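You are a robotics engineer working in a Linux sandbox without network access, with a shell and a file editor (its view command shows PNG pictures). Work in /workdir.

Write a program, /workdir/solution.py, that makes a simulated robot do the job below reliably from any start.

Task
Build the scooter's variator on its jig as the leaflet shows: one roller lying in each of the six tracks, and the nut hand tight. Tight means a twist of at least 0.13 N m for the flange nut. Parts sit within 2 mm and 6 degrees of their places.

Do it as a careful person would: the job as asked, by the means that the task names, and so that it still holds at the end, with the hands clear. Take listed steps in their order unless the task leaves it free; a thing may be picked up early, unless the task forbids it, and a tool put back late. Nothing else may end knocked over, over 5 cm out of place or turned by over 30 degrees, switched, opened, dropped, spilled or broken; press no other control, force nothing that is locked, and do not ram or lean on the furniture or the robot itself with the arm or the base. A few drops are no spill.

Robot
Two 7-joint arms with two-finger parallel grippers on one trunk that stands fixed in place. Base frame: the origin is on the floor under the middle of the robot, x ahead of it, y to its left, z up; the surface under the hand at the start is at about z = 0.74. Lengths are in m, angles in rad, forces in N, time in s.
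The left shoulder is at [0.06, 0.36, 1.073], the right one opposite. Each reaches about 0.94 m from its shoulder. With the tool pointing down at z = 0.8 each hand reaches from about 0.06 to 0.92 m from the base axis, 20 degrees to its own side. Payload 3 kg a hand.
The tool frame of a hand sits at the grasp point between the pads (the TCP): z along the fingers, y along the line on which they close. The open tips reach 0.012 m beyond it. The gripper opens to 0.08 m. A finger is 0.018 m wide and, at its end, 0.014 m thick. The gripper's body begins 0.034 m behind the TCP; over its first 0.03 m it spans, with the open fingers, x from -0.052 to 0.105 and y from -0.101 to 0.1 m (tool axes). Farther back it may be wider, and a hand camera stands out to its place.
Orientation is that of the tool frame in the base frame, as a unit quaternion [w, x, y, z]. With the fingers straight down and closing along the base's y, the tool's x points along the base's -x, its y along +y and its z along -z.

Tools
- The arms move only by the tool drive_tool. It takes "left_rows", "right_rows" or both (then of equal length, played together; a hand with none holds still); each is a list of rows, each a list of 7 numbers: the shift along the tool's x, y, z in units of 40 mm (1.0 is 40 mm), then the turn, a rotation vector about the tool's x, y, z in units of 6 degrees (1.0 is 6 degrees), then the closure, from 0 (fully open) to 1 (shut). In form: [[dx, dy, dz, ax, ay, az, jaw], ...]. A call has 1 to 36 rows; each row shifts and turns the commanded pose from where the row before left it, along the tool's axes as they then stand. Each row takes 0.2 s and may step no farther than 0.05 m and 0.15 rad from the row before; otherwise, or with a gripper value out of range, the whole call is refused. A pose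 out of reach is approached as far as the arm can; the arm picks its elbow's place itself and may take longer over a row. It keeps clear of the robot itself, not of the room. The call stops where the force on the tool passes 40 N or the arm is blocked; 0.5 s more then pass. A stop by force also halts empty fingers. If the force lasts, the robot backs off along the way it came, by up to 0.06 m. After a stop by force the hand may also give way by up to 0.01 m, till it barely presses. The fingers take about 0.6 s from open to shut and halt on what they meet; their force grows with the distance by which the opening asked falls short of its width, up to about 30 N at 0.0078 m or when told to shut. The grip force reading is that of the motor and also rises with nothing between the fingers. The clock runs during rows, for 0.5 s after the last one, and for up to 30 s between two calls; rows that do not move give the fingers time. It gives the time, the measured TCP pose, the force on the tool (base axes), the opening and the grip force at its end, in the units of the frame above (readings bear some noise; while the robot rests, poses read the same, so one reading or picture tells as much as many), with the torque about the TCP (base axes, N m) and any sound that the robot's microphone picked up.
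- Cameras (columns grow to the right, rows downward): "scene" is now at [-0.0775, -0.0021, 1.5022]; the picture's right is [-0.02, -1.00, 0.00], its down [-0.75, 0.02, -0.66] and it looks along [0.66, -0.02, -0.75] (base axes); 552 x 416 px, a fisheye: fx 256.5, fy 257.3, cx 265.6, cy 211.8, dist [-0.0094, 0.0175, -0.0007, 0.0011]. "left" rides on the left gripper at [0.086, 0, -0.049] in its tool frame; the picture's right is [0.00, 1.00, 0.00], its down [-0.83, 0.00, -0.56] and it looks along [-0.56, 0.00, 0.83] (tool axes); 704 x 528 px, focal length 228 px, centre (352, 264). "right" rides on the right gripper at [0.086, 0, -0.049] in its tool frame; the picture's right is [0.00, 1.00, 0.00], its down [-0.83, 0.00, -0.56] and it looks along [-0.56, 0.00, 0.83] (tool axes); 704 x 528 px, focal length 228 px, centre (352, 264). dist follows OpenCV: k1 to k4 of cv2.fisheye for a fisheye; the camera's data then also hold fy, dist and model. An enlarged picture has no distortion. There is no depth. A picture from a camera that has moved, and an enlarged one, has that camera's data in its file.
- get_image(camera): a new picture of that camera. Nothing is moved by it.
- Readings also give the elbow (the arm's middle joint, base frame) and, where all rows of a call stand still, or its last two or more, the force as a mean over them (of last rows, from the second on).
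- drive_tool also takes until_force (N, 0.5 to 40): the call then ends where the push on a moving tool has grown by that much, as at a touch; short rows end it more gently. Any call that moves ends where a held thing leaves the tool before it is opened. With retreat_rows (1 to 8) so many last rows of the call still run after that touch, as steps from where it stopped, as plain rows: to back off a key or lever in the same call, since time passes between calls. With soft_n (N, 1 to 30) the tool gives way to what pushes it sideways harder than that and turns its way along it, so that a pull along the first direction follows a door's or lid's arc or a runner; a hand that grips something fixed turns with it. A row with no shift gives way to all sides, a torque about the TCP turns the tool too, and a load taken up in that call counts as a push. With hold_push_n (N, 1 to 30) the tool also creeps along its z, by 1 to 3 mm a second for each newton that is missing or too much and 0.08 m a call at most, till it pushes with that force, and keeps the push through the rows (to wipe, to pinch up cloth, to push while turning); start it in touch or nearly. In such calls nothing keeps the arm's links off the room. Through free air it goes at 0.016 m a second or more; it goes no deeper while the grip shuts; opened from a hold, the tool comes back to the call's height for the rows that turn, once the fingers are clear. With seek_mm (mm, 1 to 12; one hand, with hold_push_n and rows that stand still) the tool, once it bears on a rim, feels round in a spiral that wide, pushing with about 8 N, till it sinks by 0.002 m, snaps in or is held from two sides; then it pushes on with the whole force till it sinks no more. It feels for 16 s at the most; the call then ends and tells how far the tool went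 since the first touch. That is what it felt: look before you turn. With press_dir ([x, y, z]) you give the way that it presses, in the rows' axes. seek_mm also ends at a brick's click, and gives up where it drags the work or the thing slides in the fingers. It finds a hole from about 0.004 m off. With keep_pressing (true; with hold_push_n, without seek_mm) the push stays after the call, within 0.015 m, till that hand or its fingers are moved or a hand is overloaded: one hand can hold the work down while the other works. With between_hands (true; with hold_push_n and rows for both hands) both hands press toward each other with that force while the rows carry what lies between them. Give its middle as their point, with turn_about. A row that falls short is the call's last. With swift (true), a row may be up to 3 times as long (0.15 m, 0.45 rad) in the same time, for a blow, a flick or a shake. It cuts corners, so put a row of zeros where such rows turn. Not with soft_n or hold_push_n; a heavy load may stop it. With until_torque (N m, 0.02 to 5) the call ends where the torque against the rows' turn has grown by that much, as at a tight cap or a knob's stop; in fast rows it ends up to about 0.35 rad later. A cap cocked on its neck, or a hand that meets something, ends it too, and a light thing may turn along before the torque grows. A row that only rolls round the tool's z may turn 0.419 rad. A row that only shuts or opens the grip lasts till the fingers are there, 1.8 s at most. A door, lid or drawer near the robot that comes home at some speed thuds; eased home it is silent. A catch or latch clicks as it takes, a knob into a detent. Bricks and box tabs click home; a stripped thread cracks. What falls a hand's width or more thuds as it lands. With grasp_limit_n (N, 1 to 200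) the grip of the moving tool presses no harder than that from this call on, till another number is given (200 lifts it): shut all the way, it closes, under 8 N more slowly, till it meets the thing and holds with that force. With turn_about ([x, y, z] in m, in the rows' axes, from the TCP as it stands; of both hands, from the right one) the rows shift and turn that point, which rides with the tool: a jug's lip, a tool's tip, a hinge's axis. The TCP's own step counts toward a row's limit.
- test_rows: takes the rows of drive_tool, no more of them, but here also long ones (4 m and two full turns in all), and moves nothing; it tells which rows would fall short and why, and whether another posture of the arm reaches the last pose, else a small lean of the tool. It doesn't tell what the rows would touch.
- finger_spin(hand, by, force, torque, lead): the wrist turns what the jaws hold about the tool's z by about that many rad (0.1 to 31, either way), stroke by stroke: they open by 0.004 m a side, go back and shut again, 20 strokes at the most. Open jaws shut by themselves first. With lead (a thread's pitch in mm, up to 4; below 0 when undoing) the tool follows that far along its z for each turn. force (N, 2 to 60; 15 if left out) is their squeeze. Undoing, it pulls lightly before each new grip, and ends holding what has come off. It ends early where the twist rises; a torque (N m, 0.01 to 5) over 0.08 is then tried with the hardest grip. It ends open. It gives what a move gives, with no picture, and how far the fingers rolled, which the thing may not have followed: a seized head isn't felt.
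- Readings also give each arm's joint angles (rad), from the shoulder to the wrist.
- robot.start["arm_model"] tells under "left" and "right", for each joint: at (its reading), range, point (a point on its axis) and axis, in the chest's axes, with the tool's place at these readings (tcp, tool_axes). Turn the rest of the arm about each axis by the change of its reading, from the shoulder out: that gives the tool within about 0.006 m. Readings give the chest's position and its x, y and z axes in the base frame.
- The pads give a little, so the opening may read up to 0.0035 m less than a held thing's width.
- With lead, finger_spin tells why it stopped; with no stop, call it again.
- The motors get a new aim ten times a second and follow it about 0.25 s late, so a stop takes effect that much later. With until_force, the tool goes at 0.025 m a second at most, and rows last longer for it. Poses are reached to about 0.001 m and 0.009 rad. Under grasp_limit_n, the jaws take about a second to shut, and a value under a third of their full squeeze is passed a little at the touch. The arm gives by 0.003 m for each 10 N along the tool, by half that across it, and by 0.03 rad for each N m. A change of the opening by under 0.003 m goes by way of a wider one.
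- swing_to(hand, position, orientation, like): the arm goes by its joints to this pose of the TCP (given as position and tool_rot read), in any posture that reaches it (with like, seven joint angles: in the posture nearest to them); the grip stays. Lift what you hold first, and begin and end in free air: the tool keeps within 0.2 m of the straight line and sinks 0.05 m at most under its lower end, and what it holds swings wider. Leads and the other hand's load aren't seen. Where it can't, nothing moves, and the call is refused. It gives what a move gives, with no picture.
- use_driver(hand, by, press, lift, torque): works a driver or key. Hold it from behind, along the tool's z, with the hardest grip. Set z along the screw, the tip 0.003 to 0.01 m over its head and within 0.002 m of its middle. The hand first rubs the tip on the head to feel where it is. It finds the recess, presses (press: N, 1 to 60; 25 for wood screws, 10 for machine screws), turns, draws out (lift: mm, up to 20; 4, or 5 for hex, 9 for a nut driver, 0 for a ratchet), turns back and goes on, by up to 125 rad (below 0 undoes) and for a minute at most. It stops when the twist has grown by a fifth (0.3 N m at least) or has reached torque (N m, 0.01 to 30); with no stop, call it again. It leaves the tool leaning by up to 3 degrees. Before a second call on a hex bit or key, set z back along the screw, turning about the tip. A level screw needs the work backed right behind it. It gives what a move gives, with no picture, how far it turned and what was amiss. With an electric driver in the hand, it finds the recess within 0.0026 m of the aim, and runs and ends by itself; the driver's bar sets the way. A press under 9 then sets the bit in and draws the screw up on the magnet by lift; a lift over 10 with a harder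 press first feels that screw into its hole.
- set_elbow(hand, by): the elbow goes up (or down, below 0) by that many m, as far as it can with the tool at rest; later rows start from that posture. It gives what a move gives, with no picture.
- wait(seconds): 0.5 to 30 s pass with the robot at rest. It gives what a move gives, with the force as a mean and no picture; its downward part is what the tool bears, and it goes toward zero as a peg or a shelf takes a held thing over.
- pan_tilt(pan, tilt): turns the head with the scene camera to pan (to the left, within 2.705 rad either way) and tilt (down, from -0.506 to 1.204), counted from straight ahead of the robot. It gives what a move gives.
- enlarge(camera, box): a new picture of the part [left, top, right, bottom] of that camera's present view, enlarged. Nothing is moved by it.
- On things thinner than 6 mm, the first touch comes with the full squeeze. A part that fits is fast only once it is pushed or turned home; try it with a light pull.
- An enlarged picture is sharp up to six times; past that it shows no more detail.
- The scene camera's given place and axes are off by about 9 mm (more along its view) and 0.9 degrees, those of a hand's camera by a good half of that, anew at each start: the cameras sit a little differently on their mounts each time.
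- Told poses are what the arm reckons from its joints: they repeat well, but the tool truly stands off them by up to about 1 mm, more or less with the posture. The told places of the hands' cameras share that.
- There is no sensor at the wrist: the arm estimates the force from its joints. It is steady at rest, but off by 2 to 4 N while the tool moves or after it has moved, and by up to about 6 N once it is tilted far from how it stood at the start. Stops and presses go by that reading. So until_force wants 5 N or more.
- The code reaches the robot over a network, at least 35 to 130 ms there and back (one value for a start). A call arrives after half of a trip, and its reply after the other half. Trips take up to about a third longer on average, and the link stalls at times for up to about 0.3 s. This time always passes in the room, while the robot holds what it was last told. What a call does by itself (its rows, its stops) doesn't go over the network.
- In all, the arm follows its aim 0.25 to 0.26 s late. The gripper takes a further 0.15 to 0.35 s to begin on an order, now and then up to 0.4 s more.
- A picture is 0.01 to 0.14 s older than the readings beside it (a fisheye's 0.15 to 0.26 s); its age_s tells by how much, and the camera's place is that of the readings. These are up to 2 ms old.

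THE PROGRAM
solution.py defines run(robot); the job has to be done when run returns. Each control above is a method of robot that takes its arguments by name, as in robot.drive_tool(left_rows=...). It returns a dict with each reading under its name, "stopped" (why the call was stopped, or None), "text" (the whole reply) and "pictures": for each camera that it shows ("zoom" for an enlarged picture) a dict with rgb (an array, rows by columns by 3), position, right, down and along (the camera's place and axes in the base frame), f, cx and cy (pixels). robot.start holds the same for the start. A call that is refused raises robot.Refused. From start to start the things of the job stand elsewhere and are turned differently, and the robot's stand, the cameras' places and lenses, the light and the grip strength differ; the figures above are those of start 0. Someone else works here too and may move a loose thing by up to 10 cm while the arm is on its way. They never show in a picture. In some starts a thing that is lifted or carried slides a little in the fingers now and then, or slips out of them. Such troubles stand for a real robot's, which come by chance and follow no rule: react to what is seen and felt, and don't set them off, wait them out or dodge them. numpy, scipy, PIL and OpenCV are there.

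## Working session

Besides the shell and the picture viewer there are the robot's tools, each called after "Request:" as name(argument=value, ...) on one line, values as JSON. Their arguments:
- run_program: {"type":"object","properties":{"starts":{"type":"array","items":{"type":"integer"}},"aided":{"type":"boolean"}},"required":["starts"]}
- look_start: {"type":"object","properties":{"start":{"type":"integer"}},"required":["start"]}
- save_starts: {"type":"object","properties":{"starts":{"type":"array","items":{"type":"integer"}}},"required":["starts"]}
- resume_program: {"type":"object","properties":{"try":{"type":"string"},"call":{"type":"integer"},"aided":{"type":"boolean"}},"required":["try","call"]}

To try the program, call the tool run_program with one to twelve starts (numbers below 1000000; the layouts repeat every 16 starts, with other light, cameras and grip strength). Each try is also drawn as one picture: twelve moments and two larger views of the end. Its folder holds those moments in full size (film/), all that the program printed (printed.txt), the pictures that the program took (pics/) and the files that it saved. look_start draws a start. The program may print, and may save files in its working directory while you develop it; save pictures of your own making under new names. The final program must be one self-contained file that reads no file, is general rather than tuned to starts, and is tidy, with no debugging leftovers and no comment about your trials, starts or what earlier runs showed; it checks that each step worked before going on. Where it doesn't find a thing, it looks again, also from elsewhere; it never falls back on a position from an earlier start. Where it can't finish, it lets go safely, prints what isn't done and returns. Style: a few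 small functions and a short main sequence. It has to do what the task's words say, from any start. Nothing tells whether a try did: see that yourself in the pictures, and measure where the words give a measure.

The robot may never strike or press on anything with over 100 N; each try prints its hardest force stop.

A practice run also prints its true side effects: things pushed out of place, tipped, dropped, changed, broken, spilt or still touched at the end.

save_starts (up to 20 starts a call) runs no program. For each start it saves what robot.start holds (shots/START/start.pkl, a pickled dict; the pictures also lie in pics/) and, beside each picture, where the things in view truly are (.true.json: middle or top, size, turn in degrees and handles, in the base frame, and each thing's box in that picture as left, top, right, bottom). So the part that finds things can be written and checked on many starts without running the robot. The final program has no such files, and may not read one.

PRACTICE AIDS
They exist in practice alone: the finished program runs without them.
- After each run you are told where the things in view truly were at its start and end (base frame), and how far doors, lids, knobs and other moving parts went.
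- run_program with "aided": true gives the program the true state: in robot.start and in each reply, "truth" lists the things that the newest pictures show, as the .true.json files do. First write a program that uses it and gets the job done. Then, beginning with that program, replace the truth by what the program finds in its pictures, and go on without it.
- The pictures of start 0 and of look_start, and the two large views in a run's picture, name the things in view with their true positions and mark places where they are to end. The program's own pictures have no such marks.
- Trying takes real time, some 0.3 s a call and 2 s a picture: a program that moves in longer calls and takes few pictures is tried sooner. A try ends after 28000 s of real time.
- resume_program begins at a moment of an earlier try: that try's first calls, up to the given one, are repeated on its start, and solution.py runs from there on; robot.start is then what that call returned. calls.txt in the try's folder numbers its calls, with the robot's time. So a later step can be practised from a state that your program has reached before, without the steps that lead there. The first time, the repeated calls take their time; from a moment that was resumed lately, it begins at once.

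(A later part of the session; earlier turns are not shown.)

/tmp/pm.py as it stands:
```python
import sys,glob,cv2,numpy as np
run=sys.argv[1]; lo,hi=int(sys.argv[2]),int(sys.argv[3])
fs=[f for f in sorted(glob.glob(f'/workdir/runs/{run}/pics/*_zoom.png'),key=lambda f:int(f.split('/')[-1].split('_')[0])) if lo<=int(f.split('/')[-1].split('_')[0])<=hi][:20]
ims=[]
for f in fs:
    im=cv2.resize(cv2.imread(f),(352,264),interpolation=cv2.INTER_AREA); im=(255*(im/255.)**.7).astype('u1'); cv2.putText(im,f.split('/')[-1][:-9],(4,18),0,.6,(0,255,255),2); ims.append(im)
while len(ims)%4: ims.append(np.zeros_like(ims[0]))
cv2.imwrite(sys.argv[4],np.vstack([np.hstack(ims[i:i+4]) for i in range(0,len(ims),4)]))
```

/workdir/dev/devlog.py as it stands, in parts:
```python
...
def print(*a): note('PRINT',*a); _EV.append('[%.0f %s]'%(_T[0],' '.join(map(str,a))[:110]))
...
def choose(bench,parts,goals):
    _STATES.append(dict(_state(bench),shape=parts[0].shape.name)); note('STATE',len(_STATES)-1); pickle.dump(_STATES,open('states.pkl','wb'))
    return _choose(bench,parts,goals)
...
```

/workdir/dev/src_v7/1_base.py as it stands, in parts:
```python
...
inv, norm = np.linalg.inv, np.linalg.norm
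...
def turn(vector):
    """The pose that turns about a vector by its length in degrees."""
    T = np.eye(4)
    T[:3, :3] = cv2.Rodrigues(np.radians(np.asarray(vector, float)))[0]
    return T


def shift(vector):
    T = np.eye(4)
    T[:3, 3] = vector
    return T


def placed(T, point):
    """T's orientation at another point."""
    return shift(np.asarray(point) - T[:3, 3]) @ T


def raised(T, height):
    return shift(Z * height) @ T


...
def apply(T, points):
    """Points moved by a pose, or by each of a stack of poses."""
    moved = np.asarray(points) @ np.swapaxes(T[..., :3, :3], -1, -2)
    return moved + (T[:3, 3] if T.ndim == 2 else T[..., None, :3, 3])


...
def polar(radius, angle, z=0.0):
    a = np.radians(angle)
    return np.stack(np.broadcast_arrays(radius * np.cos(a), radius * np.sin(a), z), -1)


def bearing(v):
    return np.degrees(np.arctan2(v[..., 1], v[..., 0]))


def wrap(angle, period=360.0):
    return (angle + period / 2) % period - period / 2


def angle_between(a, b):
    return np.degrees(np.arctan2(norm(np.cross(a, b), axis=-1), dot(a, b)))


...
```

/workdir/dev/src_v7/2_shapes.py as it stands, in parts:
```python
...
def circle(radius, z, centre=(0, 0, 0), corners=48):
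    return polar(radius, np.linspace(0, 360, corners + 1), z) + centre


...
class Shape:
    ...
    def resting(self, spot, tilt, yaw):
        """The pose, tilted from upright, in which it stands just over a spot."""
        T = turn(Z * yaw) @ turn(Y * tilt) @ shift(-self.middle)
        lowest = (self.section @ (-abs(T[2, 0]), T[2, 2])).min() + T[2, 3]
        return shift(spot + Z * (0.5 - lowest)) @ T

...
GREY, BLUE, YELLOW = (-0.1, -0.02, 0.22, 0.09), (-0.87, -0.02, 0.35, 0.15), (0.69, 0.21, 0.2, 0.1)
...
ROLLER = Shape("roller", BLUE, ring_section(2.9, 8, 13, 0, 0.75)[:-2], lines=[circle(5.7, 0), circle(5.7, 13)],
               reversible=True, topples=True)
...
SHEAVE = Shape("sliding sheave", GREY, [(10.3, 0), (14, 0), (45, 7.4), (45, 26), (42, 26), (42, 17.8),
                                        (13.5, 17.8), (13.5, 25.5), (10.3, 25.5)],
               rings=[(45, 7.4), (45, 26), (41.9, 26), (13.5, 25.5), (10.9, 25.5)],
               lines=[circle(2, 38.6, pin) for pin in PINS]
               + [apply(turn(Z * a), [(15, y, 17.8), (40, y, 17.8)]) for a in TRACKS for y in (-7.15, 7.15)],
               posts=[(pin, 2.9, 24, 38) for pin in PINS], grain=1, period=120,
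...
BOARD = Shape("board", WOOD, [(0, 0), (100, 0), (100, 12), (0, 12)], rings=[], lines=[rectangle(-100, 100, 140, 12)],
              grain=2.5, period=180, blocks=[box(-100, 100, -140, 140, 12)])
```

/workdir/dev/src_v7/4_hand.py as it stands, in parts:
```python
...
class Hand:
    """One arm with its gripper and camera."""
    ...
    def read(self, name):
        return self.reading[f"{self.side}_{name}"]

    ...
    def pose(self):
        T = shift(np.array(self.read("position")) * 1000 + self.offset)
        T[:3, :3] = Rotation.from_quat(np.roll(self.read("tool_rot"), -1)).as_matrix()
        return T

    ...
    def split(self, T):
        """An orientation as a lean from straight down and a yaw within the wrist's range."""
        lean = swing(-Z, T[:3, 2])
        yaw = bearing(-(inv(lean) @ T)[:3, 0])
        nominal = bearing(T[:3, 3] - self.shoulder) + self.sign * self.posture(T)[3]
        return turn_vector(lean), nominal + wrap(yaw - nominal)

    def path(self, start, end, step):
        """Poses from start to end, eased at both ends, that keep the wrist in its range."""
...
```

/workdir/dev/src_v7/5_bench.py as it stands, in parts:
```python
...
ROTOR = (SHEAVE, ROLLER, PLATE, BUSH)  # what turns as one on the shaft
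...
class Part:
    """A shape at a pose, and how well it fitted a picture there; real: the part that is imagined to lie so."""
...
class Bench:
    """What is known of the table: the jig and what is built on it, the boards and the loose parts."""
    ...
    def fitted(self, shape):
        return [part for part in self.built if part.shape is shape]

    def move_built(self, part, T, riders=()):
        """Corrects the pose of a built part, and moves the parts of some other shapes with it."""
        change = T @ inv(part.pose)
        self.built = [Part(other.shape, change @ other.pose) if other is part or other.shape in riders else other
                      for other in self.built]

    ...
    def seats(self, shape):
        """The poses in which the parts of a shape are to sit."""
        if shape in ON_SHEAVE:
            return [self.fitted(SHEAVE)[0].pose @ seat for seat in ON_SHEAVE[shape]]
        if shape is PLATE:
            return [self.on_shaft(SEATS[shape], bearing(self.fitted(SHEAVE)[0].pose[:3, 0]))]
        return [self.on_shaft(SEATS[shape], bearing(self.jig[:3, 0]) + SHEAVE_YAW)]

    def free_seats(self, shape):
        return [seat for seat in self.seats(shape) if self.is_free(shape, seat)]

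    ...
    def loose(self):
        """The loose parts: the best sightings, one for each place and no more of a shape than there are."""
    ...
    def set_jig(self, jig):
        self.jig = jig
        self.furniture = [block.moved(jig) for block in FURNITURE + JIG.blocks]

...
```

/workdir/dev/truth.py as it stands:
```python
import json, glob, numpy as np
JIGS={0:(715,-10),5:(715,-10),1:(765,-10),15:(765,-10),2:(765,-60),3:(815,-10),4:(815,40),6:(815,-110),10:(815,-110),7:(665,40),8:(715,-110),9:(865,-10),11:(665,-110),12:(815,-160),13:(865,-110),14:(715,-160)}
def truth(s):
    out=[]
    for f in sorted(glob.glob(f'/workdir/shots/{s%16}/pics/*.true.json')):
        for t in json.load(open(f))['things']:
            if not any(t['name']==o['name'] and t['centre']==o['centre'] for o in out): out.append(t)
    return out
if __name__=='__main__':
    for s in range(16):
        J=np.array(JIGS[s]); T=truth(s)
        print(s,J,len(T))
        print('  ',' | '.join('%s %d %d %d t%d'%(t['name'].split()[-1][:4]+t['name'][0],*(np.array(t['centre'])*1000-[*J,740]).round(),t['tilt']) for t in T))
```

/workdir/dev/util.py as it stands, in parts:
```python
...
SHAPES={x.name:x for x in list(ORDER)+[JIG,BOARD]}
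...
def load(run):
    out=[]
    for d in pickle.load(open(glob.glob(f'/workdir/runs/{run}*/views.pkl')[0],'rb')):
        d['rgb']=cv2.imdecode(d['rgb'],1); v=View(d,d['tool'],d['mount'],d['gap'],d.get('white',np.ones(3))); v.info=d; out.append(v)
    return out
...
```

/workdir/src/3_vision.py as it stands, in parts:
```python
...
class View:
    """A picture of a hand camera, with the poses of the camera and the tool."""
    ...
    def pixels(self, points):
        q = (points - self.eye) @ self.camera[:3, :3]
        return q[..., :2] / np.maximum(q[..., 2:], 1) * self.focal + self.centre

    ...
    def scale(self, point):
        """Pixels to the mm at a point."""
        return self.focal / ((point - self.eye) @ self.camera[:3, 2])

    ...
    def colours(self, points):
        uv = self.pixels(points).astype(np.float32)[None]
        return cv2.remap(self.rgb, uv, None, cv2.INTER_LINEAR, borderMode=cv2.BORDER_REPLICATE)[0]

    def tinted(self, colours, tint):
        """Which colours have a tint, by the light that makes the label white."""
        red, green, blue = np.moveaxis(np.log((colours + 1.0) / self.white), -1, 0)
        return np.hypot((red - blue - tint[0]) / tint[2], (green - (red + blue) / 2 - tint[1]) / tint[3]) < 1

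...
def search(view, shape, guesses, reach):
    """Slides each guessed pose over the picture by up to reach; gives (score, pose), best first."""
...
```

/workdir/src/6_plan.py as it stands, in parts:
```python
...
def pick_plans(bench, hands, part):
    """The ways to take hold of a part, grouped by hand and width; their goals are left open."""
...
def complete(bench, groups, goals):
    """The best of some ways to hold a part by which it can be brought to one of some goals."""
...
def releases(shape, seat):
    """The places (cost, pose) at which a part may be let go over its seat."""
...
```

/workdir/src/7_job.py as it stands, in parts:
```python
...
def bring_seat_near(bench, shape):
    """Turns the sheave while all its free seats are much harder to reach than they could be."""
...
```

View /tmp/a.png

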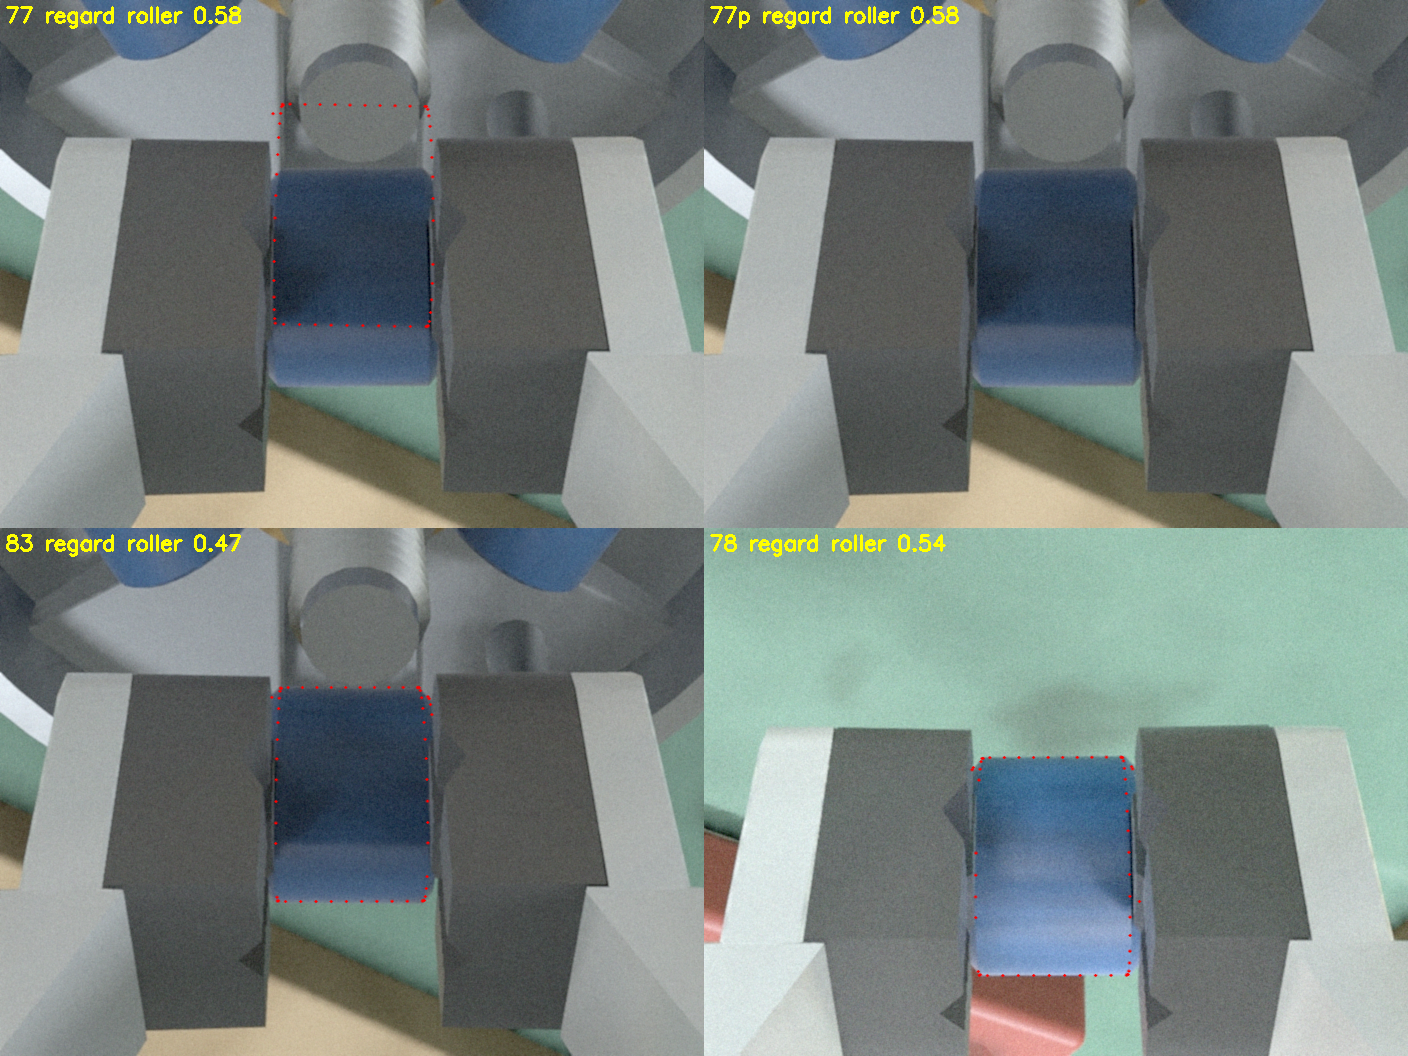

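View /tmp/m.png

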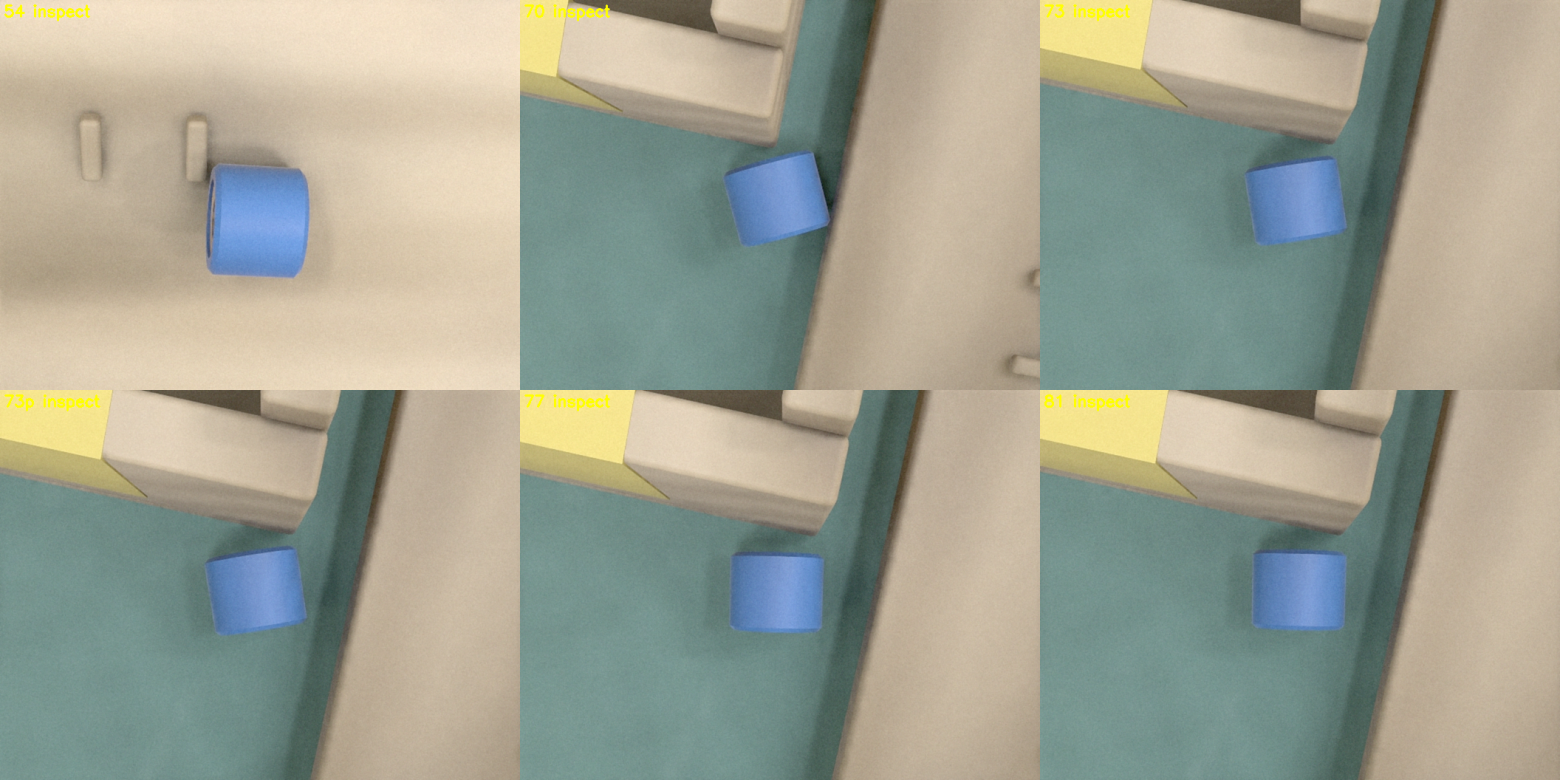

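```bash
cd /workdir && export OMP_NUM_THREADS=1 && cat > dev/st.py <<'E'
import sys; sys.path.insert(0,'/workdir/dev')
from util import *
import util
class R: start={f'{s}_{k}':v for s in ('left','right') for k,v in (('position',[.4,0,1]),('tool_rot',[0,0,1,0]))}
def lean(T): return '%.0f/%.0f'%(angle_between(T[:3,2],-Z),np.degrees(np.arcsin(T[2,0])))
def bench_of(s):
    B=Bench([Hand(R,'right'),Hand(R,'left')]); B.set_jig(s['jig']); B.boards={k:Part(BOARD,T) for k,T in s['boards'].items()}
    B.sightings=[Part(SHAPES[n],T,sc) for n,T,sc in s['loose']]; B.built=[Part(SHAPES[n],T,sc) for n,T,sc in s['built']]; B.setbacks=s['setbacks']
    for h,m in zip(B.hands,s['mounts']): h.mount=m
    return B
def states(run): return pickle.load(open(glob.glob(f'/workdir/runs/{run}*/states.pkl')[0],'rb'))
def desc(p): return p and '%s %.1f %s>%s stop=%s from %s to %s w%.0f'%(p.hand.side,p.cost,lean(p.start@p.grip.tool),lean(p.goal@p.grip.tool),p.stopover,p.part.middle.round(),apply(p.goal,p.part.shape.middle).round(),p.grip.width)
def fake_turn(B,angle):
    sh,=B.fitted(SHEAVE); B.move_built(sh,sh.pose@turn(Z*angle),ROTOR); print('   turn',angle)
util.turn_sheave=fake_turn
E
cat > /tmp/t1.py <<'E'
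import sys; sys.path.insert(0,'/workdir/dev')
from st import *
S=states('044_start165')
for yaw in (54,56,58,60,62):
  for free in ((-92,28),(28,)):
    B=bench_of(S[9]); B.built=[p for p in B.built if p.shape is not ROLLER]
    sh,=B.fitted(SHEAVE); B.move_built(sh,placed(turn(Z*yaw),sh.pose[:3,3]))
    for seat in B.seats(ROLLER):
        if min(abs(wrap(bearing(apply(seat,ROLLER.middle)-B.jig[:3,3])-f)) for f in free)>20: B.built.append(Part(ROLLER,seat))
    B.sightings=[p for p in B.sightings if p.shape is not ROLLER or p.middle[1]<-100]+[Part(ROLLER,ROLLER.resting(np.array([575,-25,739.5]),90,59),.99)]
    print(yaw,free); bring_seat_near(B,ROLLER)
    goals=[g for seat in B.free_seats(ROLLER) for g in releases(ROLLER,seat)]
    parts=[p for p in B.loose if p.shape is ROLLER]
    print('  direct',[desc(complete(B,pick_plans(B,B.hands,p),goals)) for p in parts]); print('  ',desc(choose(B,parts,goals)))
E
timeout 250 python3 /tmp/t1.py; python3 /tmp/pm.py 043_start165 150 244 /tmp/a.png; sed -n '200,262p' runs/043_start165/calls.txt | awk '{printf "%s:%s%s ",$1,$2,substr($4,1,1)}'; nproc
```

```text
54 (-92, 28)
  direct ['left 7.6 0/-0>15/15 stop=False from [575. -25. 748.] to [737.   0. 812.] w13', None]
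   left 7.6 0/-0>15/15 stop=False from [575. -25. 748.] to [737.   0. 812.] w13
54 (28,)
  direct ['left 7.6 0/-0>15/15 stop=False from [575. -25. 748.] to [737.   0. 812.] w13']
   left 7.6 0/-0>15/15 stop=False from [575. -25. 748.] to [737.   0. 812.] w13
56 (-92, 28)
  direct ['left 7.1 0/-0>15/15 stop=False from [575. -25. 748.] to [737.   1. 812.] w13', None]
   left 7.1 0/-0>15/15 stop=False from [575. -25. 748.] to [737.   1. 812.] w13
56 (28,)
  direct ['left 7.1 0/-0>15/15 stop=False from [575. -25. 748.] to [737.   1. 812.] w13']
   left 7.1 0/-0>15/15 stop=False from [575. -25. 748.] to [737.   1. 812.] w13
58 (-92, 28)
  direct ['left 6.7 0/-0>15/15 stop=False from [575. -25. 748.] to [736.   2. 812.] w13', None]
   left 6.7 0/-0>15/15 stop=False from [575. -25. 748.] to [736.   2. 812.] w13
58 (28,)
  direct ['left 6.7 0/-0>15/15 stop=False from [575. -25. 748.] to [736.   2. 812.] w13']
   left 6.7 0/-0>15/15 stop=False from [575. -25. 748.] to [736.   2. 812.] w13
60 (-92, 28)
  direct ['left 6.3 0/-0>15/15 stop=False from [575. -25. 748.] to [736.   2. 812.] w13', None]
   left 6.3 0/-0>15/15 stop=False from [575. -25. 748.] to [736.   2. 812.] w13
60 (28,)
  direct ['left 6.3 0/-0>15/15 stop=False from [575. -25. 748.] to [736.   2. 812.] w13']
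   left 6.3 0/-0>15/15 stop=False from [575. -25. 748.] to [736.   2. 812.] w13
62 (-92, 28)
  direct ['left 6.1 0/-0>15/15 stop=False from [575. -25. 748.] to [736.   3. 812.] w13', None]
   left 6.1 0/-0>15/15 stop=False from [575. -25. 748.] to [736.   3. 812.] w13
62 (28,)
  direct ['left 6.1 0/-0>15/15 stop=False from [575. -25. 748.] to [736.   3. 812.] w13']
   left 6.1 0/-0>15/15 stop=False from [575. -25. 748.] to [736.   3. 812.] w13
200:379.9d 201:381.3d 202:393.8d 203:393.9e 204:395.8d 205:397.8d 206:399.0d 207:400.4d 208:402.4d 209:402.5e 210:404.6d 211:405.8d 212:407.2d 213:417.6d 214:417.7e 215:419.5d 216:421.5d 217:422.7d 218:424.1d 219:426.2d 220:426.3e 221:428.3d 222:429.6d 223:430.9d 224:440.3d 225:440.4e 226:442.2d 227:444.4d 228:445.6d 229:447.0d 230:449.0d 231:449.1e 232:451.2d 233:452.4d 234:453.8d 235:465.7d 236:465.8e 237:467.7d 238:469.9d 239:471.1d 240:472.5d 241:474.5d 242:474.6e 243:476.7d 244:477.9d 245:479.3d 246:480.5d 247:481.9d 248:486.5d 249:487.5s 250:492.1d 251:492.2e 252:492.5e 253:496.9d 254:497.8s 255:503.6d 256:503.7e 257:519.1d 258:519.2e 259:521.0d 260:523.3d 261:524.5d 262:525.9d 1
```

View /tmp/a.png

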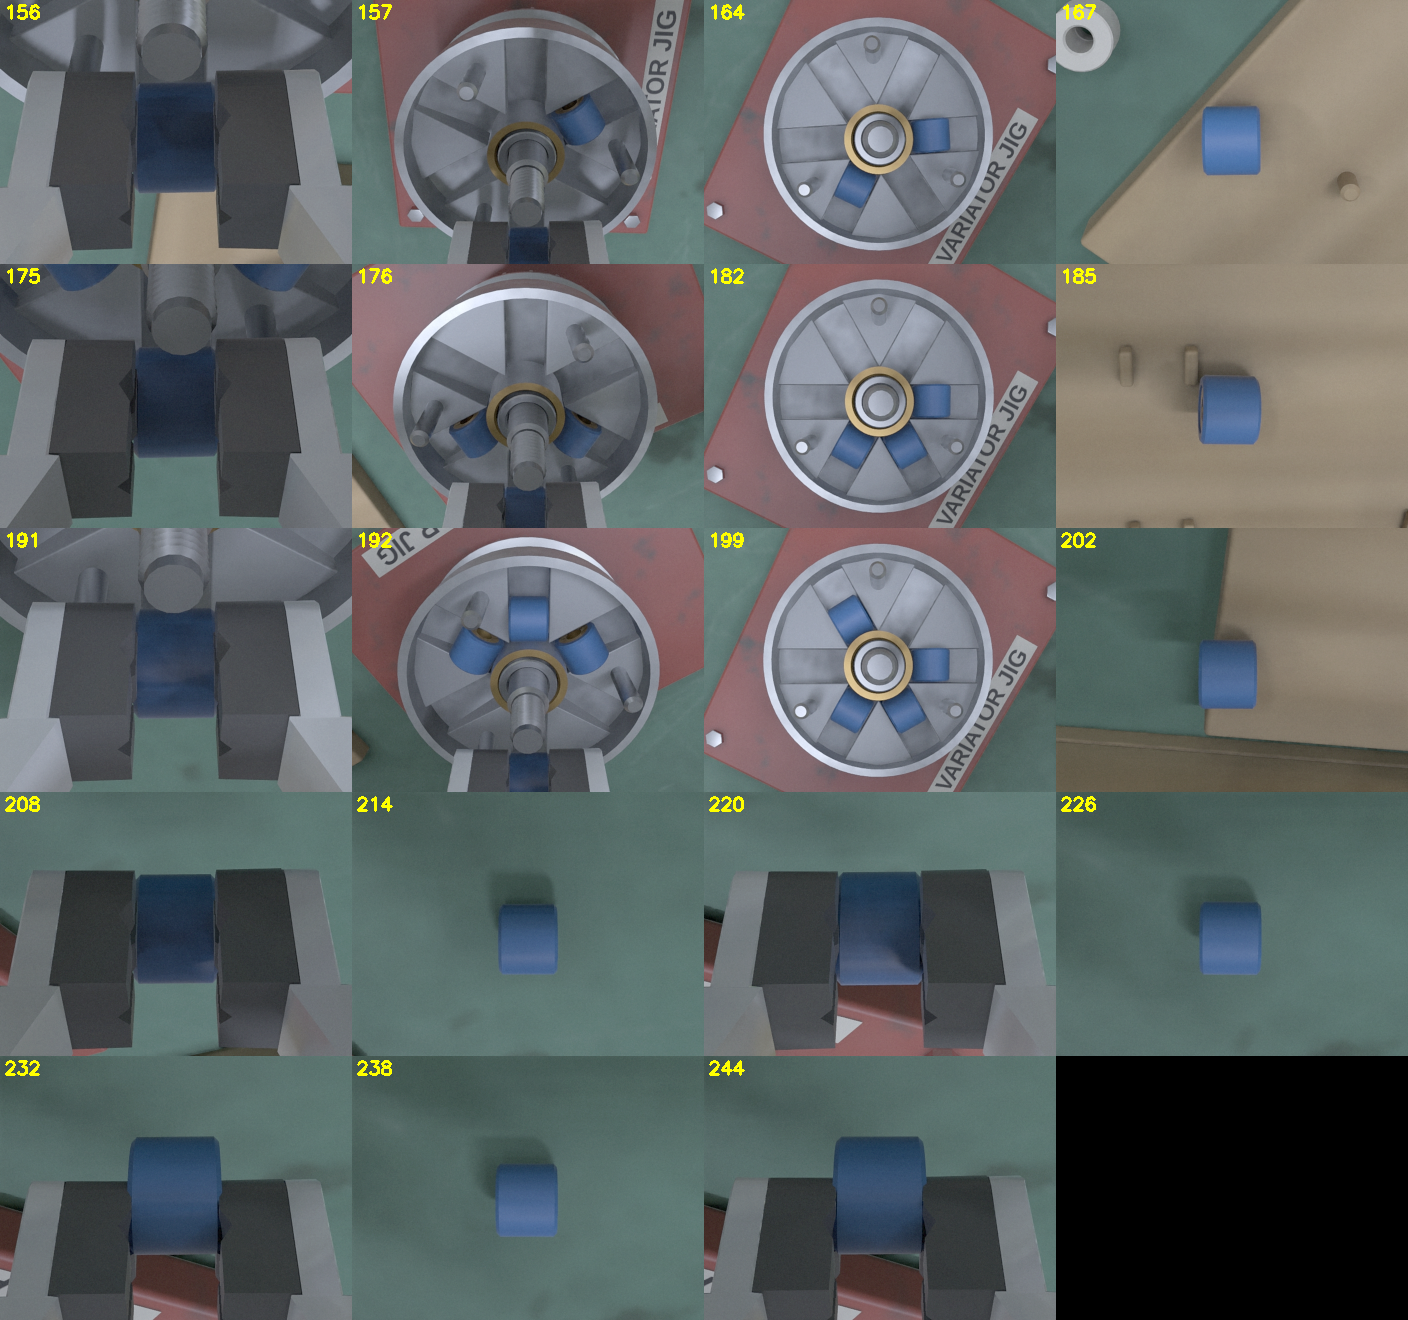

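```bash
cd /workdir && export OMP_NUM_THREADS=1 && grep -h "CHECK roller" runs/044_start165/log.txt | cut -c1-330 | head -8; cat > /tmp/t2.py <<'E'
import sys,re; sys.path.insert(0,'/workdir/dev')
from st import *
P=[]
for f in glob.glob('/workdir/runs/04[1-4]*/log.txt'):
    for l in open(f):
        if 'CHECK roller' in l: P+=[tuple(map(float,m)) for m in re.findall(r'\(\[([-\d.]+), ([-\d.]+), ([-\d.]+)\]',l.split('strays')[0])]
P=np.array(P); print(len(P),'r',np.percentile(np.hypot(*P[:,:2].T),[0,1,10,50,90,99,100]),'z',np.percentile(P[:,2],[0,1,10,50,90,99,100]))
S=states('044_start165')
for s in S[3:]:
    sh=[T for n,T,_ in s['built'] if 'sheave' in n][0]; print(sh[:3,3]-s['jig'][:3,3],sh[:3,2]*57.3)
def trial(dz=0,off=(0,0,0),tilt=(0,0,0)):
    B=bench_of(S[9]); B.built=[p for p in B.built if p.shape is not ROLLER]
    sh,=B.fitted(SHEAVE); B.move_built(sh,shift(off)@shift(B.jig[:3,3]+Z*49.2)@turn(tilt)@turn(Z*58))
    for seat in B.seats(ROLLER):
        if abs(wrap(bearing(apply(seat,ROLLER.middle)-B.jig[:3,3])-28))>20: B.built.append(Part(ROLLER,raised(seat,dz)))
    B.sightings=[Part(ROLLER,ROLLER.resting(np.array([575,-25,739.5]),90,59),.99)]
    goals=[g for seat in B.free_seats(ROLLER) for g in releases(ROLLER,seat)]
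    p=complete(B,pick_plans(B,B.hands,B.loose[0]),goals); return p and round(p.cost,1)
print('dz',[(d,trial(dz=d)) for d in (0,.5,1,1.5,2,2.5,3)])
for a in (28,118,208): print('off',a,[(d,trial(off=polar(d,a))) for d in (.5,1,1.5,2)])
print('z',[(d,trial(off=Z*d)) for d in (-2,-1.5,-1,-.5,.5,1)])
for a in (28,118,298): print('tilt',a,[(d,trial(tilt=polar(d,a))) for d in (1,2,3)])
E
timeout 250 python3 /tmp/t2.py
```

```text
 204.1 c120  CHECK roller True missing 5 [([-18.0, -11.1, 67.9], 1.0)] strays []
 242.4 c137  CHECK roller True missing 4 [([-17.5, -10.8, 67.6], 1.0), ([20.0, -9.4, 67.7], 1.0)] strays []
 275.1 c152  CHECK roller True missing 3 [([-0.7, 21.9, 67.1], 1.0), ([-17.4, -10.2, 67.8], 1.0), ([20.1, -8.7, 67.7], 1.0)] strays []
 317.4 c166  CHECK roller False missing 3 [([-0.8, 21.6, 67.1], 1.0), ([-17.5, -10.5, 67.4], 1.0), ([19.9, -8.9, 67.4], 1.0)] strays []
 348.3 c181  CHECK roller True missing 2 [([-0.8, 22.1, 67.1], 1.0), ([-17.8, -9.9, 67.7], 1.0), ([0.7, -20.6, 67.4], 1.0), ([19.7, -8.7, 67.7], 1.0)] strays []
 410.5 c209  CHECK roller True missing 1 [([-1.0, 20.4, 67.6], 1.0), ([-18.7, -11.1, 67.6], 1.0), ([0.8, -22.1, 67.4], 1.0), ([18.2, -11.7, 67.7], 1.0), ([17.9, 10.6, 67.8], 1.0)] strays []
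 505.0 c241  CHECK roller False missing 1 [([13.6, 16.8, 67.7], 1.0), ([-20.9, 5.9, 67.7], 1.0), ([-14.1, -15.4, 67.8], 1.0), ([5.6, -19.7, 67.7], 1.0), ([20.7, -3.2, 67.8], 1.0)] strays []
 539.0 c254  CHECK roller False missing 1 [([13.6, 16.7, 67.5], 1.0), ([-20.9, 5.7, 67.6], 1.0), ([-15.1, -14.8, 67.3], 1.0), ([5.6, -19.9, 67.7], 1.0), ([20.7, -3.4, 67.7], 1.0)] strays []
592 r [19.67 20.23 20.62 21.3  22.06 23.13 24.46] z [66.8 66.8 67.1 67.5 67.9 68.1 68.4]
[ 0.74  0.22 49.49] [-0.07 -0.01 57.3 ]
[ 0.46 -0.28 49.75] [-0.16 -0.13 57.3 ]
[ 0.84 -0.01 49.52] [-0.05  0.01 57.3 ]
[ 0.94  0.58 49.49] [-0.07  0.11 57.3 ]
[ 0.81  0.31 49.26] [-0.09  0.1  57.3 ]
[ 0.68  0.71 49.5 ] [-0.07  0.11 57.3 ]
[ 0.68  0.71 49.5 ] [-0.07  0.11 57.3 ]
[-0.39  0.63 49.46] [ 0.01  0.01 57.3 ]
[-0.39  0.63 49.46] [ 0.01  0.01 57.3 ]
[-0.39  0.63 49.46] [ 0.01  0.01 57.3 ]
[-0.26  0.72 49.58] [-0.02  0.07 57.3 ]
[-0.2   0.56 49.44] [-0.03  0.09 57.3 ]
[-0.27  0.46 49.46] [-0.02  0.1  57.3 ]
dz [(0, np.float64(6.6)), (0.5, None), (1, None), (1.5, None), (2, None), (2.5, None), (3, None)]
off 28 [(0.5, np.float64(6.7)), (1, np.float64(6.7)), (1.5, np.float64(6.8)), (2, np.float64(6.9))]
off 118 [(0.5, np.float64(6.6)), (1, None), (1.5, None), (2, None)]
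off 208 [(0.5, np.float64(6.6)), (1, np.float64(6.5)), (1.5, np.float64(6.5)), (2, np.float64(6.7))]
z [(-2, None), (-1.5, np.float64(7.4)), (-1, np.float64(7.4)), (-0.5, np.float64(7.4)), (0.5, np.float64(6.6)), (1, np.float64(6.6))]
tilt 28 [(1, np.float64(7.4)), (2, None), (3, None)]
tilt 118 [(1, np.float64(7.2)), (2, np.float64(8.0)), (3, np.float64(9.1))]
tilt 298 [(1, np.float64(6.1)), (2, np.float64(5.8)), (3, np.float64(5.5))]
```

```bash
cd /workdir && export OMP_NUM_THREADS=1 && cp -r src dev/src_v7_final && cat > /tmp/t3.py <<'E'
import sys; sys.path.insert(0,'/workdir/dev')
from st import *
rows=[]; keep=[]
for f in sorted(glob.glob('/workdir/runs/04[0-4]*/views.pkl')):
    for i,d in enumerate(pickle.load(open(f,'rb'))):
        fits=[(s,T) for n,s,T in d['fits'] if n=='roller']
        if d['by']!='regard' or not fits: continue
        d['rgb']=cv2.imdecode(d['rgb'],1); v=View(d,d['tool'],d['mount'],d['gap'],d['white']); keep.append((f,i,d))
        def share(T,tint=BLUE):
            p=apply(T,circle(7,6.5)); return v.tinted(v.colours(p),tint).mean()
        sh=[share(T) for s,T in fits]; a=np.argmax([s for s,T in fits]); b=np.argmax([s*h for (s,T),h in zip(fits,sh)])
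        px=lambda T:v.pixels(apply(T,ROLLER.middle))/v.scale(T[:3,3])
        dev=[norm(px(T)-px(fits[a][1])) for s,T in fits]
        rows.append(sh[a])
        if dev[b]>.6 or sh[a]<.75 or max(x*(s>.8*fits[a][0]) for x,(s,T) in zip(dev,fits))>2: print(f[14:26],i,'gap %.0f'%d['gap'],'score',np.array([s for s,T in fits]),'blue',np.array(sh),'dev',np.array(dev),a,b)
print(len(rows),np.percentile(rows,[0,1,5,25,50]))
pickle.dump(keep,open('/tmp/held_rollers.pkl','wb'))
E
timeout 280 python3 /tmp/t3.py
```

```text
041_start128 66 gap 12 score [0.73 0.75 0.74 0.73] blue [0.61 0.63 0.59 0.61] dev [0.05 0.   0.14 0.05] 1 1
041_start129 51 gap 15 score [0.72 0.73 0.71 0.71] blue [0.31 0.31 0.29 0.31] dev [0.05 0.   0.09 0.09] 1 1
041_start129 58 gap 15 score [0.66 0.66 0.66 0.66] blue [0.69 0.67 0.69 0.69] dev [0.08 0.14 0.   0.09] 2 2
041_start129 71 gap 12 score [0.56 0.56 0.57 0.58] blue [0.71 0.69 0.71 0.67] dev [0.1  0.1  0.13 0.  ] 3 2
041_start129 87 gap 15 score [0.65 0.62 0.66 0.65] blue [0.59 0.59 0.59 0.59] dev [0.04 0.09 0.   0.04] 2 2
041_start130 72 gap 12 score [0.41 0.42 0.43 0.41] blue [1.   1.   0.98 1.  ] dev [0.2  0.91 0.   0.2 ] 2 1
041_start130 88 gap 12 score [0.61 0.61 0.64 0.63] blue [0.69 0.69 0.63 0.67] dev [0.1  0.22 0.   0.03] 2 3
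041_start131 52 gap 12 score [0.59 0.56 0.59 0.59] blue [0.61 0.61 0.63 0.65] dev [0.07 0.2  0.03 0.  ] 3 3
041_start131 62 gap 12 score [0.73 0.72 0.71 0.73] blue [0.63 0.63 0.63 0.63] dev [0.   0.07 0.04 0.  ] 0 0
041_start131 77 gap 12 score [0.61 0.61 0.63 0.61] blue [0.61 0.61 0.61 0.67] dev [0.08 0.17 0.   0.15] 2 3
041_start132 66 gap 15 score [0.8  0.79 0.79 0.78] blue [0.47 0.45 0.47 0.47] dev [0.   0.05 0.04 0.04] 0 0
041_start132 68 gap 12 score [0.46 0.45 0.44 0.45] blue [0.88 0.88 0.92 0.9 ] dev [0.   0.74 1.01 0.82] 0 2
041_start132 73 gap 15 score [0.75 0.75 0.75 0.75] blue [0.59 0.59 0.59 0.59] dev [0.   0.04 0.07 0.  ] 0 0
041_start133 68 gap 14 score [0.41 0.42 0.43 0.42] blue [0.43 0.41 0.37 0.41] dev [0.06 0.22 0.   0.05] 2 0
041_start134 69 gap 12 score [0.47 0.45 0.46 0.46] blue [0.9  0.69 0.9  0.9 ] dev [0.   3.7  0.13 0.52] 0 0
041_start135 70 gap 12 score [0.67 0.63 0.66 0.67] blue [0.63 0.63 0.65 0.63] dev [0.   0.08 0.05 0.  ] 0 2
041_start136 66 gap 12 score [0.62 0.6  0.64 0.62] blue [0.63 0.69 0.67 0.63] dev [0.08 0.14 0.   0.08] 2 2
041_start137 68 gap 18 score [0.71 0.71 0.7  0.71] blue [0.55 0.57 0.57 0.55] dev [0.   0.03 0.05 0.  ] 0 1
041_start139 42 gap 12 score [0.62 0.66 0.38 0.68] blue [0.71 0.69 0.73 0.67] dev [0.45 0.12 2.38 0.  ] 3 1
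041_start139 64 gap 15 score [0.65 0.63 0.63 0.65] blue [0.69 0.76 0.67 0.69] dev [0.   0.19 0.16 0.  ] 0 1
042_start140 80 gap 12 score [0.61 0.45 0.61 0.61] blue [0.69 0.67 0.69 0.69] dev [0.07 3.4  0.   0.07] 2 2
042_start142 71 gap 15 score [0.58 0.56 0.58 0.58] blue [0.61 0.59 0.61 0.61] dev [0.05 0.12 0.   0.05] 2 2
042_start143 67 gap 12 score [0.58 0.43 0.59 0.57] blue [0.67 0.59 0.67 0.65] dev [0.09 1.56 0.   0.14] 2 2
042_start143 74 gap 18 score [0.67 0.67 0.68 0.67] blue [0.45 0.47 0.43 0.45] dev [0.04 0.06 0.   0.04] 2 1
042_start145 54 gap 15 score [0.62 0.62 0.62 0.62] blue [0.63 0.65 0.61 0.63] dev [0.14 0.   0.22 0.14] 1 1
042_start145 64 gap 15 score [0.67 0.66 0.66 0.67] blue [0.59 0.57 0.59 0.59] dev [0.   0.11 0.08 0.  ] 0 0
042_start145 83 gap 15 score [0.64 0.64 0.61 0.64] blue [0.67 0.65 0.65 0.67] dev [0.07 0.   0.21 0.07] 1 0
042_start148 66 gap 15 score [0.71 0.71 0.66 0.71] blue [0.61 0.59 0.59 0.61] dev [0.   0.06 0.05 0.  ] 0 0
042_start149 56 gap 15 score [0.66 0.66 0.65 0.66] blue [0.18 0.2  0.2  0.22] dev [0.   0.06 0.05 0.04] 0 3
042_start149 58 gap 12 score [0.43 0.5  0.42 0.43] blue [0.8  0.73 0.88 0.8 ] dev [0.51 0.   0.94 0.51] 1 1
042_start149 69 gap 15 score [0.7  0.68 0.7  0.7 ] blue [0.43 0.45 0.45 0.45] dev [0.   0.02 0.04 0.02] 0 3
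042_start154 64 gap 15 score [0.71 0.71 0.71 0.7 ] blue [0.73 0.73 0.73 0.78] dev [0.04 0.06 0.   0.03] 2 3
042_start154 71 gap 15 score [0.82 0.31 0.8  0.81] blue [0.45 0.39 0.45 0.45] dev [0.   2.39 0.01 0.01] 0 0
042_start154 82 gap 15 score [0.61 0.62 0.63 0.61] blue [0.63 0.63 0.63 0.63] dev [0.04 0.09 0.   0.04] 2 2
042_start156 54 gap 12 score [0.59 0.55 0.54 0.37] blue [0.96 0.73 0.98 0.69] dev [0.   2.22 0.16 2.84] 0 0
042_start157 75 gap 12 score [0.66 0.65 0.66 0.44] blue [0.76 0.78 0.73 0.57] dev [0.03 0.06 0.   4.54] 2 1
042_start158 66 gap 15 score [0.59 0.6  0.61 0.59] blue [0.59 0.57 0.63 0.59] dev [0.02 0.06 0.   0.02] 2 2
042_start159 50 gap 12 score [0.55 0.54 0.55 0.55] blue [0.65 0.65 0.69 0.65] dev [0.12 0.21 0.   0.12] 2 2
042_start159 65 gap 12 score [0.76 0.73 0.78 0.76] blue [0.67 0.67 0.67 0.67] dev [0.04 0.08 0.   0.04] 2 2
042_start159 72 gap 15 score [0.21 0.17 0.22 0.22] blue [0.37 0.39 0.39 0.39] dev [0.18 1.85 0.02 0.  ] 3 3
044_start165 64 gap 12 score [0.63 0.63 0.61 0.63] blue [0.63 0.65 0.59 0.63] dev [0.12 0.   0.26 0.12] 1 1
044_start170 65 gap 15 score [0.79 0.27 0.8  0.79] blue [0.55 0.53 0.51 0.55] dev [0.01 2.62 0.   0.01] 2 0
044_start170 75 gap 15 score [0.5  0.51 0.51 0.5 ] blue [0.63 0.61 0.65 0.61] dev [0.09 0.   0.15 0.09] 1 2
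044_start170 77 gap 12 score [0.46 0.45 0.44 0.58] blue [0.96 0.98 1.   0.63] dev [5.54 5.01 5.54 0.  ] 3 2
044_start170 78 gap 12 score [0.17 0.54 0.13 0.3 ] blue [0.51 0.69 0.43 0.57] dev [4.83 0.   5.22 2.3 ] 1 1
044_start170 83 gap 12 score [0.43 0.43 0.47 0.46] blue [1.   1.   0.94 1.  ] dev [0.13 0.73 0.   0.7 ] 2 3
205 [0.18 0.37 0.59 0.82 0.94]
```

```bash
cd /workdir && python3 - <<'E'
import glob,re
for f in sorted(glob.glob('runs/0[34][0-9]*/log.txt')):
    L=open(f).read().split('\n')
    for i,l in enumerate(L):
        if 'PICK' in l and re.search(r' w (17.00|16.50|24.00) ',l):
            ax=[x for x in L[i-2:i] if 'inspect' in x and 'ax' in x]
            res=[x.split('Setback:')[1] for x in L[i:i+9] if 'Setback' in x]; gap=[re.search(r'gap ([\d.]+)',x).group(1) for x in L[i:i+5] if 'set_gap<pick' in x][:1]
            print(f[5:17],l.split('PICK')[1].split('->')[0],l.split('held')[1].split('gz')[0],ax and re.search(r'ax\[.*?\]',ax[0]).group(0),gap,res)
        if 'SHOVE' in l: print(f[5:17],'   ',l[13:])
E
```

```text
034_start101     SHOVE 4.01 19.64 [21.65 12.5   0.  ] lean 45 tip 45
034_start101     SHOVE 3.95 13.19 [43.47 11.65  0.  ] lean 45 tip 45
035_start106     SHOVE 2.10 9.72 [11.65 43.47  0.  ] lean 30 tip 30
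036_start113     SHOVE 5.92 6.49 [-20.71  77.27   0.  ] lean 20 tip 20
036_start114  guide bush right cost 8.53 w 16.50 lean 15 tip 15   [-4.5 -0.   9. ]  ax[ 0.64 -0.77 -0.  ] ['17.7'] []
036_start114  flange nut left cost 10.70 w 24.00 lean 15 tip 15   [ 0.  0. 12.]  ax[0. 0. 1.] ['20.6'] []
036_start116  guide bush right cost 15.20 w 16.50 lean 15 tip -0   [-6.5  0.  11.5]  ax[ 0.14 -0.99  0.01] ['14.9'] []
036_start117     SHOVE 6.92 inf None None
036_start117     SHOVE 7.12 inf None None
036_start117     SHOVE 6.92 inf None None
036_start117     SHOVE 6.31 inf None None
036_start117     SHOVE 6.87 inf None None
036_start117     SHOVE 6.62 inf None None
036_start117     SHOVE 6.75 inf None None
036_start117     SHOVE 6.23 inf None None
036_start121     SHOVE 0.04 inf None None
036_start121     SHOVE 0.04 inf None None
036_start121     SHOVE 0.04 inf None None
036_start121     SHOVE 0.04 inf None None
036_start121     SHOVE 0.04 inf None None
036_start121     SHOVE 0.04 inf None None
036_start125     SHOVE 17.88 27.63 [16.97 16.97  0.  ] lean 0 tip -0
036_start126  roller right cost 13.43 w 17.00 lean 15 tip -0   [ 0.  0. 12.]  ax[-0.6  0.8  0. ] ['18.4'] []
039_start117     SHOVE 5.15 9.23 [69.28 40.    0.  ] lean 45 tip 45
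040_start117     SHOVE 6.70 10.22 [69.28 40.    0.  ] lean 45 tip 45
040_start117  roller right cost 16.65 w 17.00 lean 21 tip 15   [-0. -0. 14.]  ax[-0.34  0.94  0.  ] ['0.0'] []
041_start129     SHOVE 8.18 7.97 [ 0. 80.  0.] lean 30 tip 30
041_start130  flange nut left cost 10.31 w 24.00 lean 15 tip 15   [-0. -0. 12.]  ax[-0. -0.  1.] ['20.7'] [' the flange nut has slipped out of the fingers.']
041_start133     SHOVE 9.25 10.39 [69.28 40.    0.  ] lean 45 tip 45
041_start133  roller right cost 16.74 w 17.00 lean 21 tip 15   [ 0.  0. 14.]  ax[-0.36  0.93  0.01] ['14.4'] []
041_start137  roller right cost 13.44 w 17.00 lean 15 tip -15   [-0. -0. 12.]  ax[-0.82  0.57 -0.  ] ['18.0'] []
041_start138  roller left cost 23.98 w 17.00 lean 45 tip 45   [-0. -0. 14.]  ax[-0.  0.  1.] ['14.6'] []
041_start138     SHOVE 4.38 9.66 [11.65 43.47  0.  ] lean 30 tip 30
042_start141     SHOVE 12.71 3.54 [-40.   -69.28   0.  ] lean 0 tip -0
042_start141     SHOVE 14.26 3.77 [-56.57 -56.57   0.  ] lean 10 tip 10
042_start142  roller right cost 12.20 w 17.00 lean 15 tip -0   [-0.  0. 12.]  ax[-0.6  0.8 -0. ] ['17.9'] []
042_start143  roller right cost 6.56 w 17.00 lean 0 tip -0   [0. 0. 9.]  ax[-0.92  0.39 -0.  ] ['18.4'] []
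042_start145     SHOVE 9.25 7.77 [ 0. 80.  0.] lean 30 tip 30
042_start149     SHOVE 10.06 10.32 [69.28 40.    0.  ] lean 45 tip 45
042_start154     SHOVE 4.34 9.66 [11.65 43.47  0.  ] lean 30 tip 30
042_start158  roller right cost 12.57 w 17.00 lean 15 tip -0   [-0.  0. 12.]  ax[-0.6   0.8   0.01] ['18.2'] []
042_start159  roller right cost 6.75 w 17.00 lean 0 tip -0   [-4.5 -0.   9. ]  ax[-0.92  0.39 -0.  ] ['18.4'] []
044_start165     SHOVE 9.40 10.24 [69.28 40.    0.  ] lean 45 tip 45
044_start165  roller right cost 16.53 w 17.00 lean 21 tip 15   [-0. -0. 14.]  ax[-0.35  0.94  0.01] ['0.0'] [' the fingers missed the roller.']
044_start165  roller right cost 17.40 w 17.00 lean 21 tip 15   [ 0.  0. 14.]  ax[-0.18  0.98 -0.01] ['0.0'] [' the fingers missed the roller.']
044_start165  roller right cost 18.02 w 17.00 lean 21 tip 15   [-0. -0. 14.]  ax[-0.18  0.98 -0.  ] [] [' the right hand was stopped: out of reach.']
044_start165  roller right cost 17.09 w 17.00 lean 21 tip 15   [ 0.  0. 14.]  ax[-0.18  0.98 -0.  ] ['0.0'] [' the fingers missed the roller.']
044_start170  roller left cost 23.13 w 17.00 lean 45 tip 45   [ 0. -0. 12.]  ax[-0. -0.  1.] ['14.7'] []
044_start170     SHOVE 4.53 9.50 [11.65 43.47  0.  ] lean 30 tip 30
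```

```bash
cd /workdir && cat dev/ed.py && ls src && grep -n "def hides" -B3 -A6 src/*.py | head -30; sed -n '50,70p' dev/t_plan.py
```

```text
def sub(f,a,b):
    f='/workdir/src/'+f if not f.startswith('/') else f
    s=open(f).read(); assert s.count(a)==1,(f,s.count(a),a); open(f,'w').write(s.replace(a,b))
def cut(f,a,b,new):
    f='/workdir/src/'+f if not f.startswith('/') else f
    s=open(f).read(); i=s.index(a); j=s.index(b,i) if b else len(s); open(f,'w').write(s[:i]+new+s[j:])
1_base.py
2_shapes.py
3_vision.py
4_hand.py
5_bench.py
6_plan.py
7_job.py
8_main.py
src/5_bench.py-125-        return ([TABLE_TOP] + self.furniture + [block for part in parts for block in part.blocks]
src/5_bench.py-126-                + [peg.moved(board.pose) for side, board in self.boards.items() for peg in PEGS[side]])
src/5_bench.py-127-
src/5_bench.py:128:    def hides(self, part, eye):
src/5_bench.py-129-        """Whether much of a part is behind something, as seen from a point."""
src/5_bench.py-130-        sight = np.linspace(part.corners, eye, 80)[6:]
src/5_bench.py-131-        return np.any([block.distance(sight).min(axis=0) < 1 for block in self.blocks(part)], axis=0).mean() > 0.2
src/5_bench.py-132-
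src/5_bench.py-133-    def open_ground(self, points):
src/5_bench.py-134-        """Which points lie over the table's top, clear of the furniture and of the jig's bright spots."""
if __name__=='__main__':
    for o in Pool(2).imap(one,[int(a) for a in sys.argv[1:]] or range(16)): print(o,flush=True)
```

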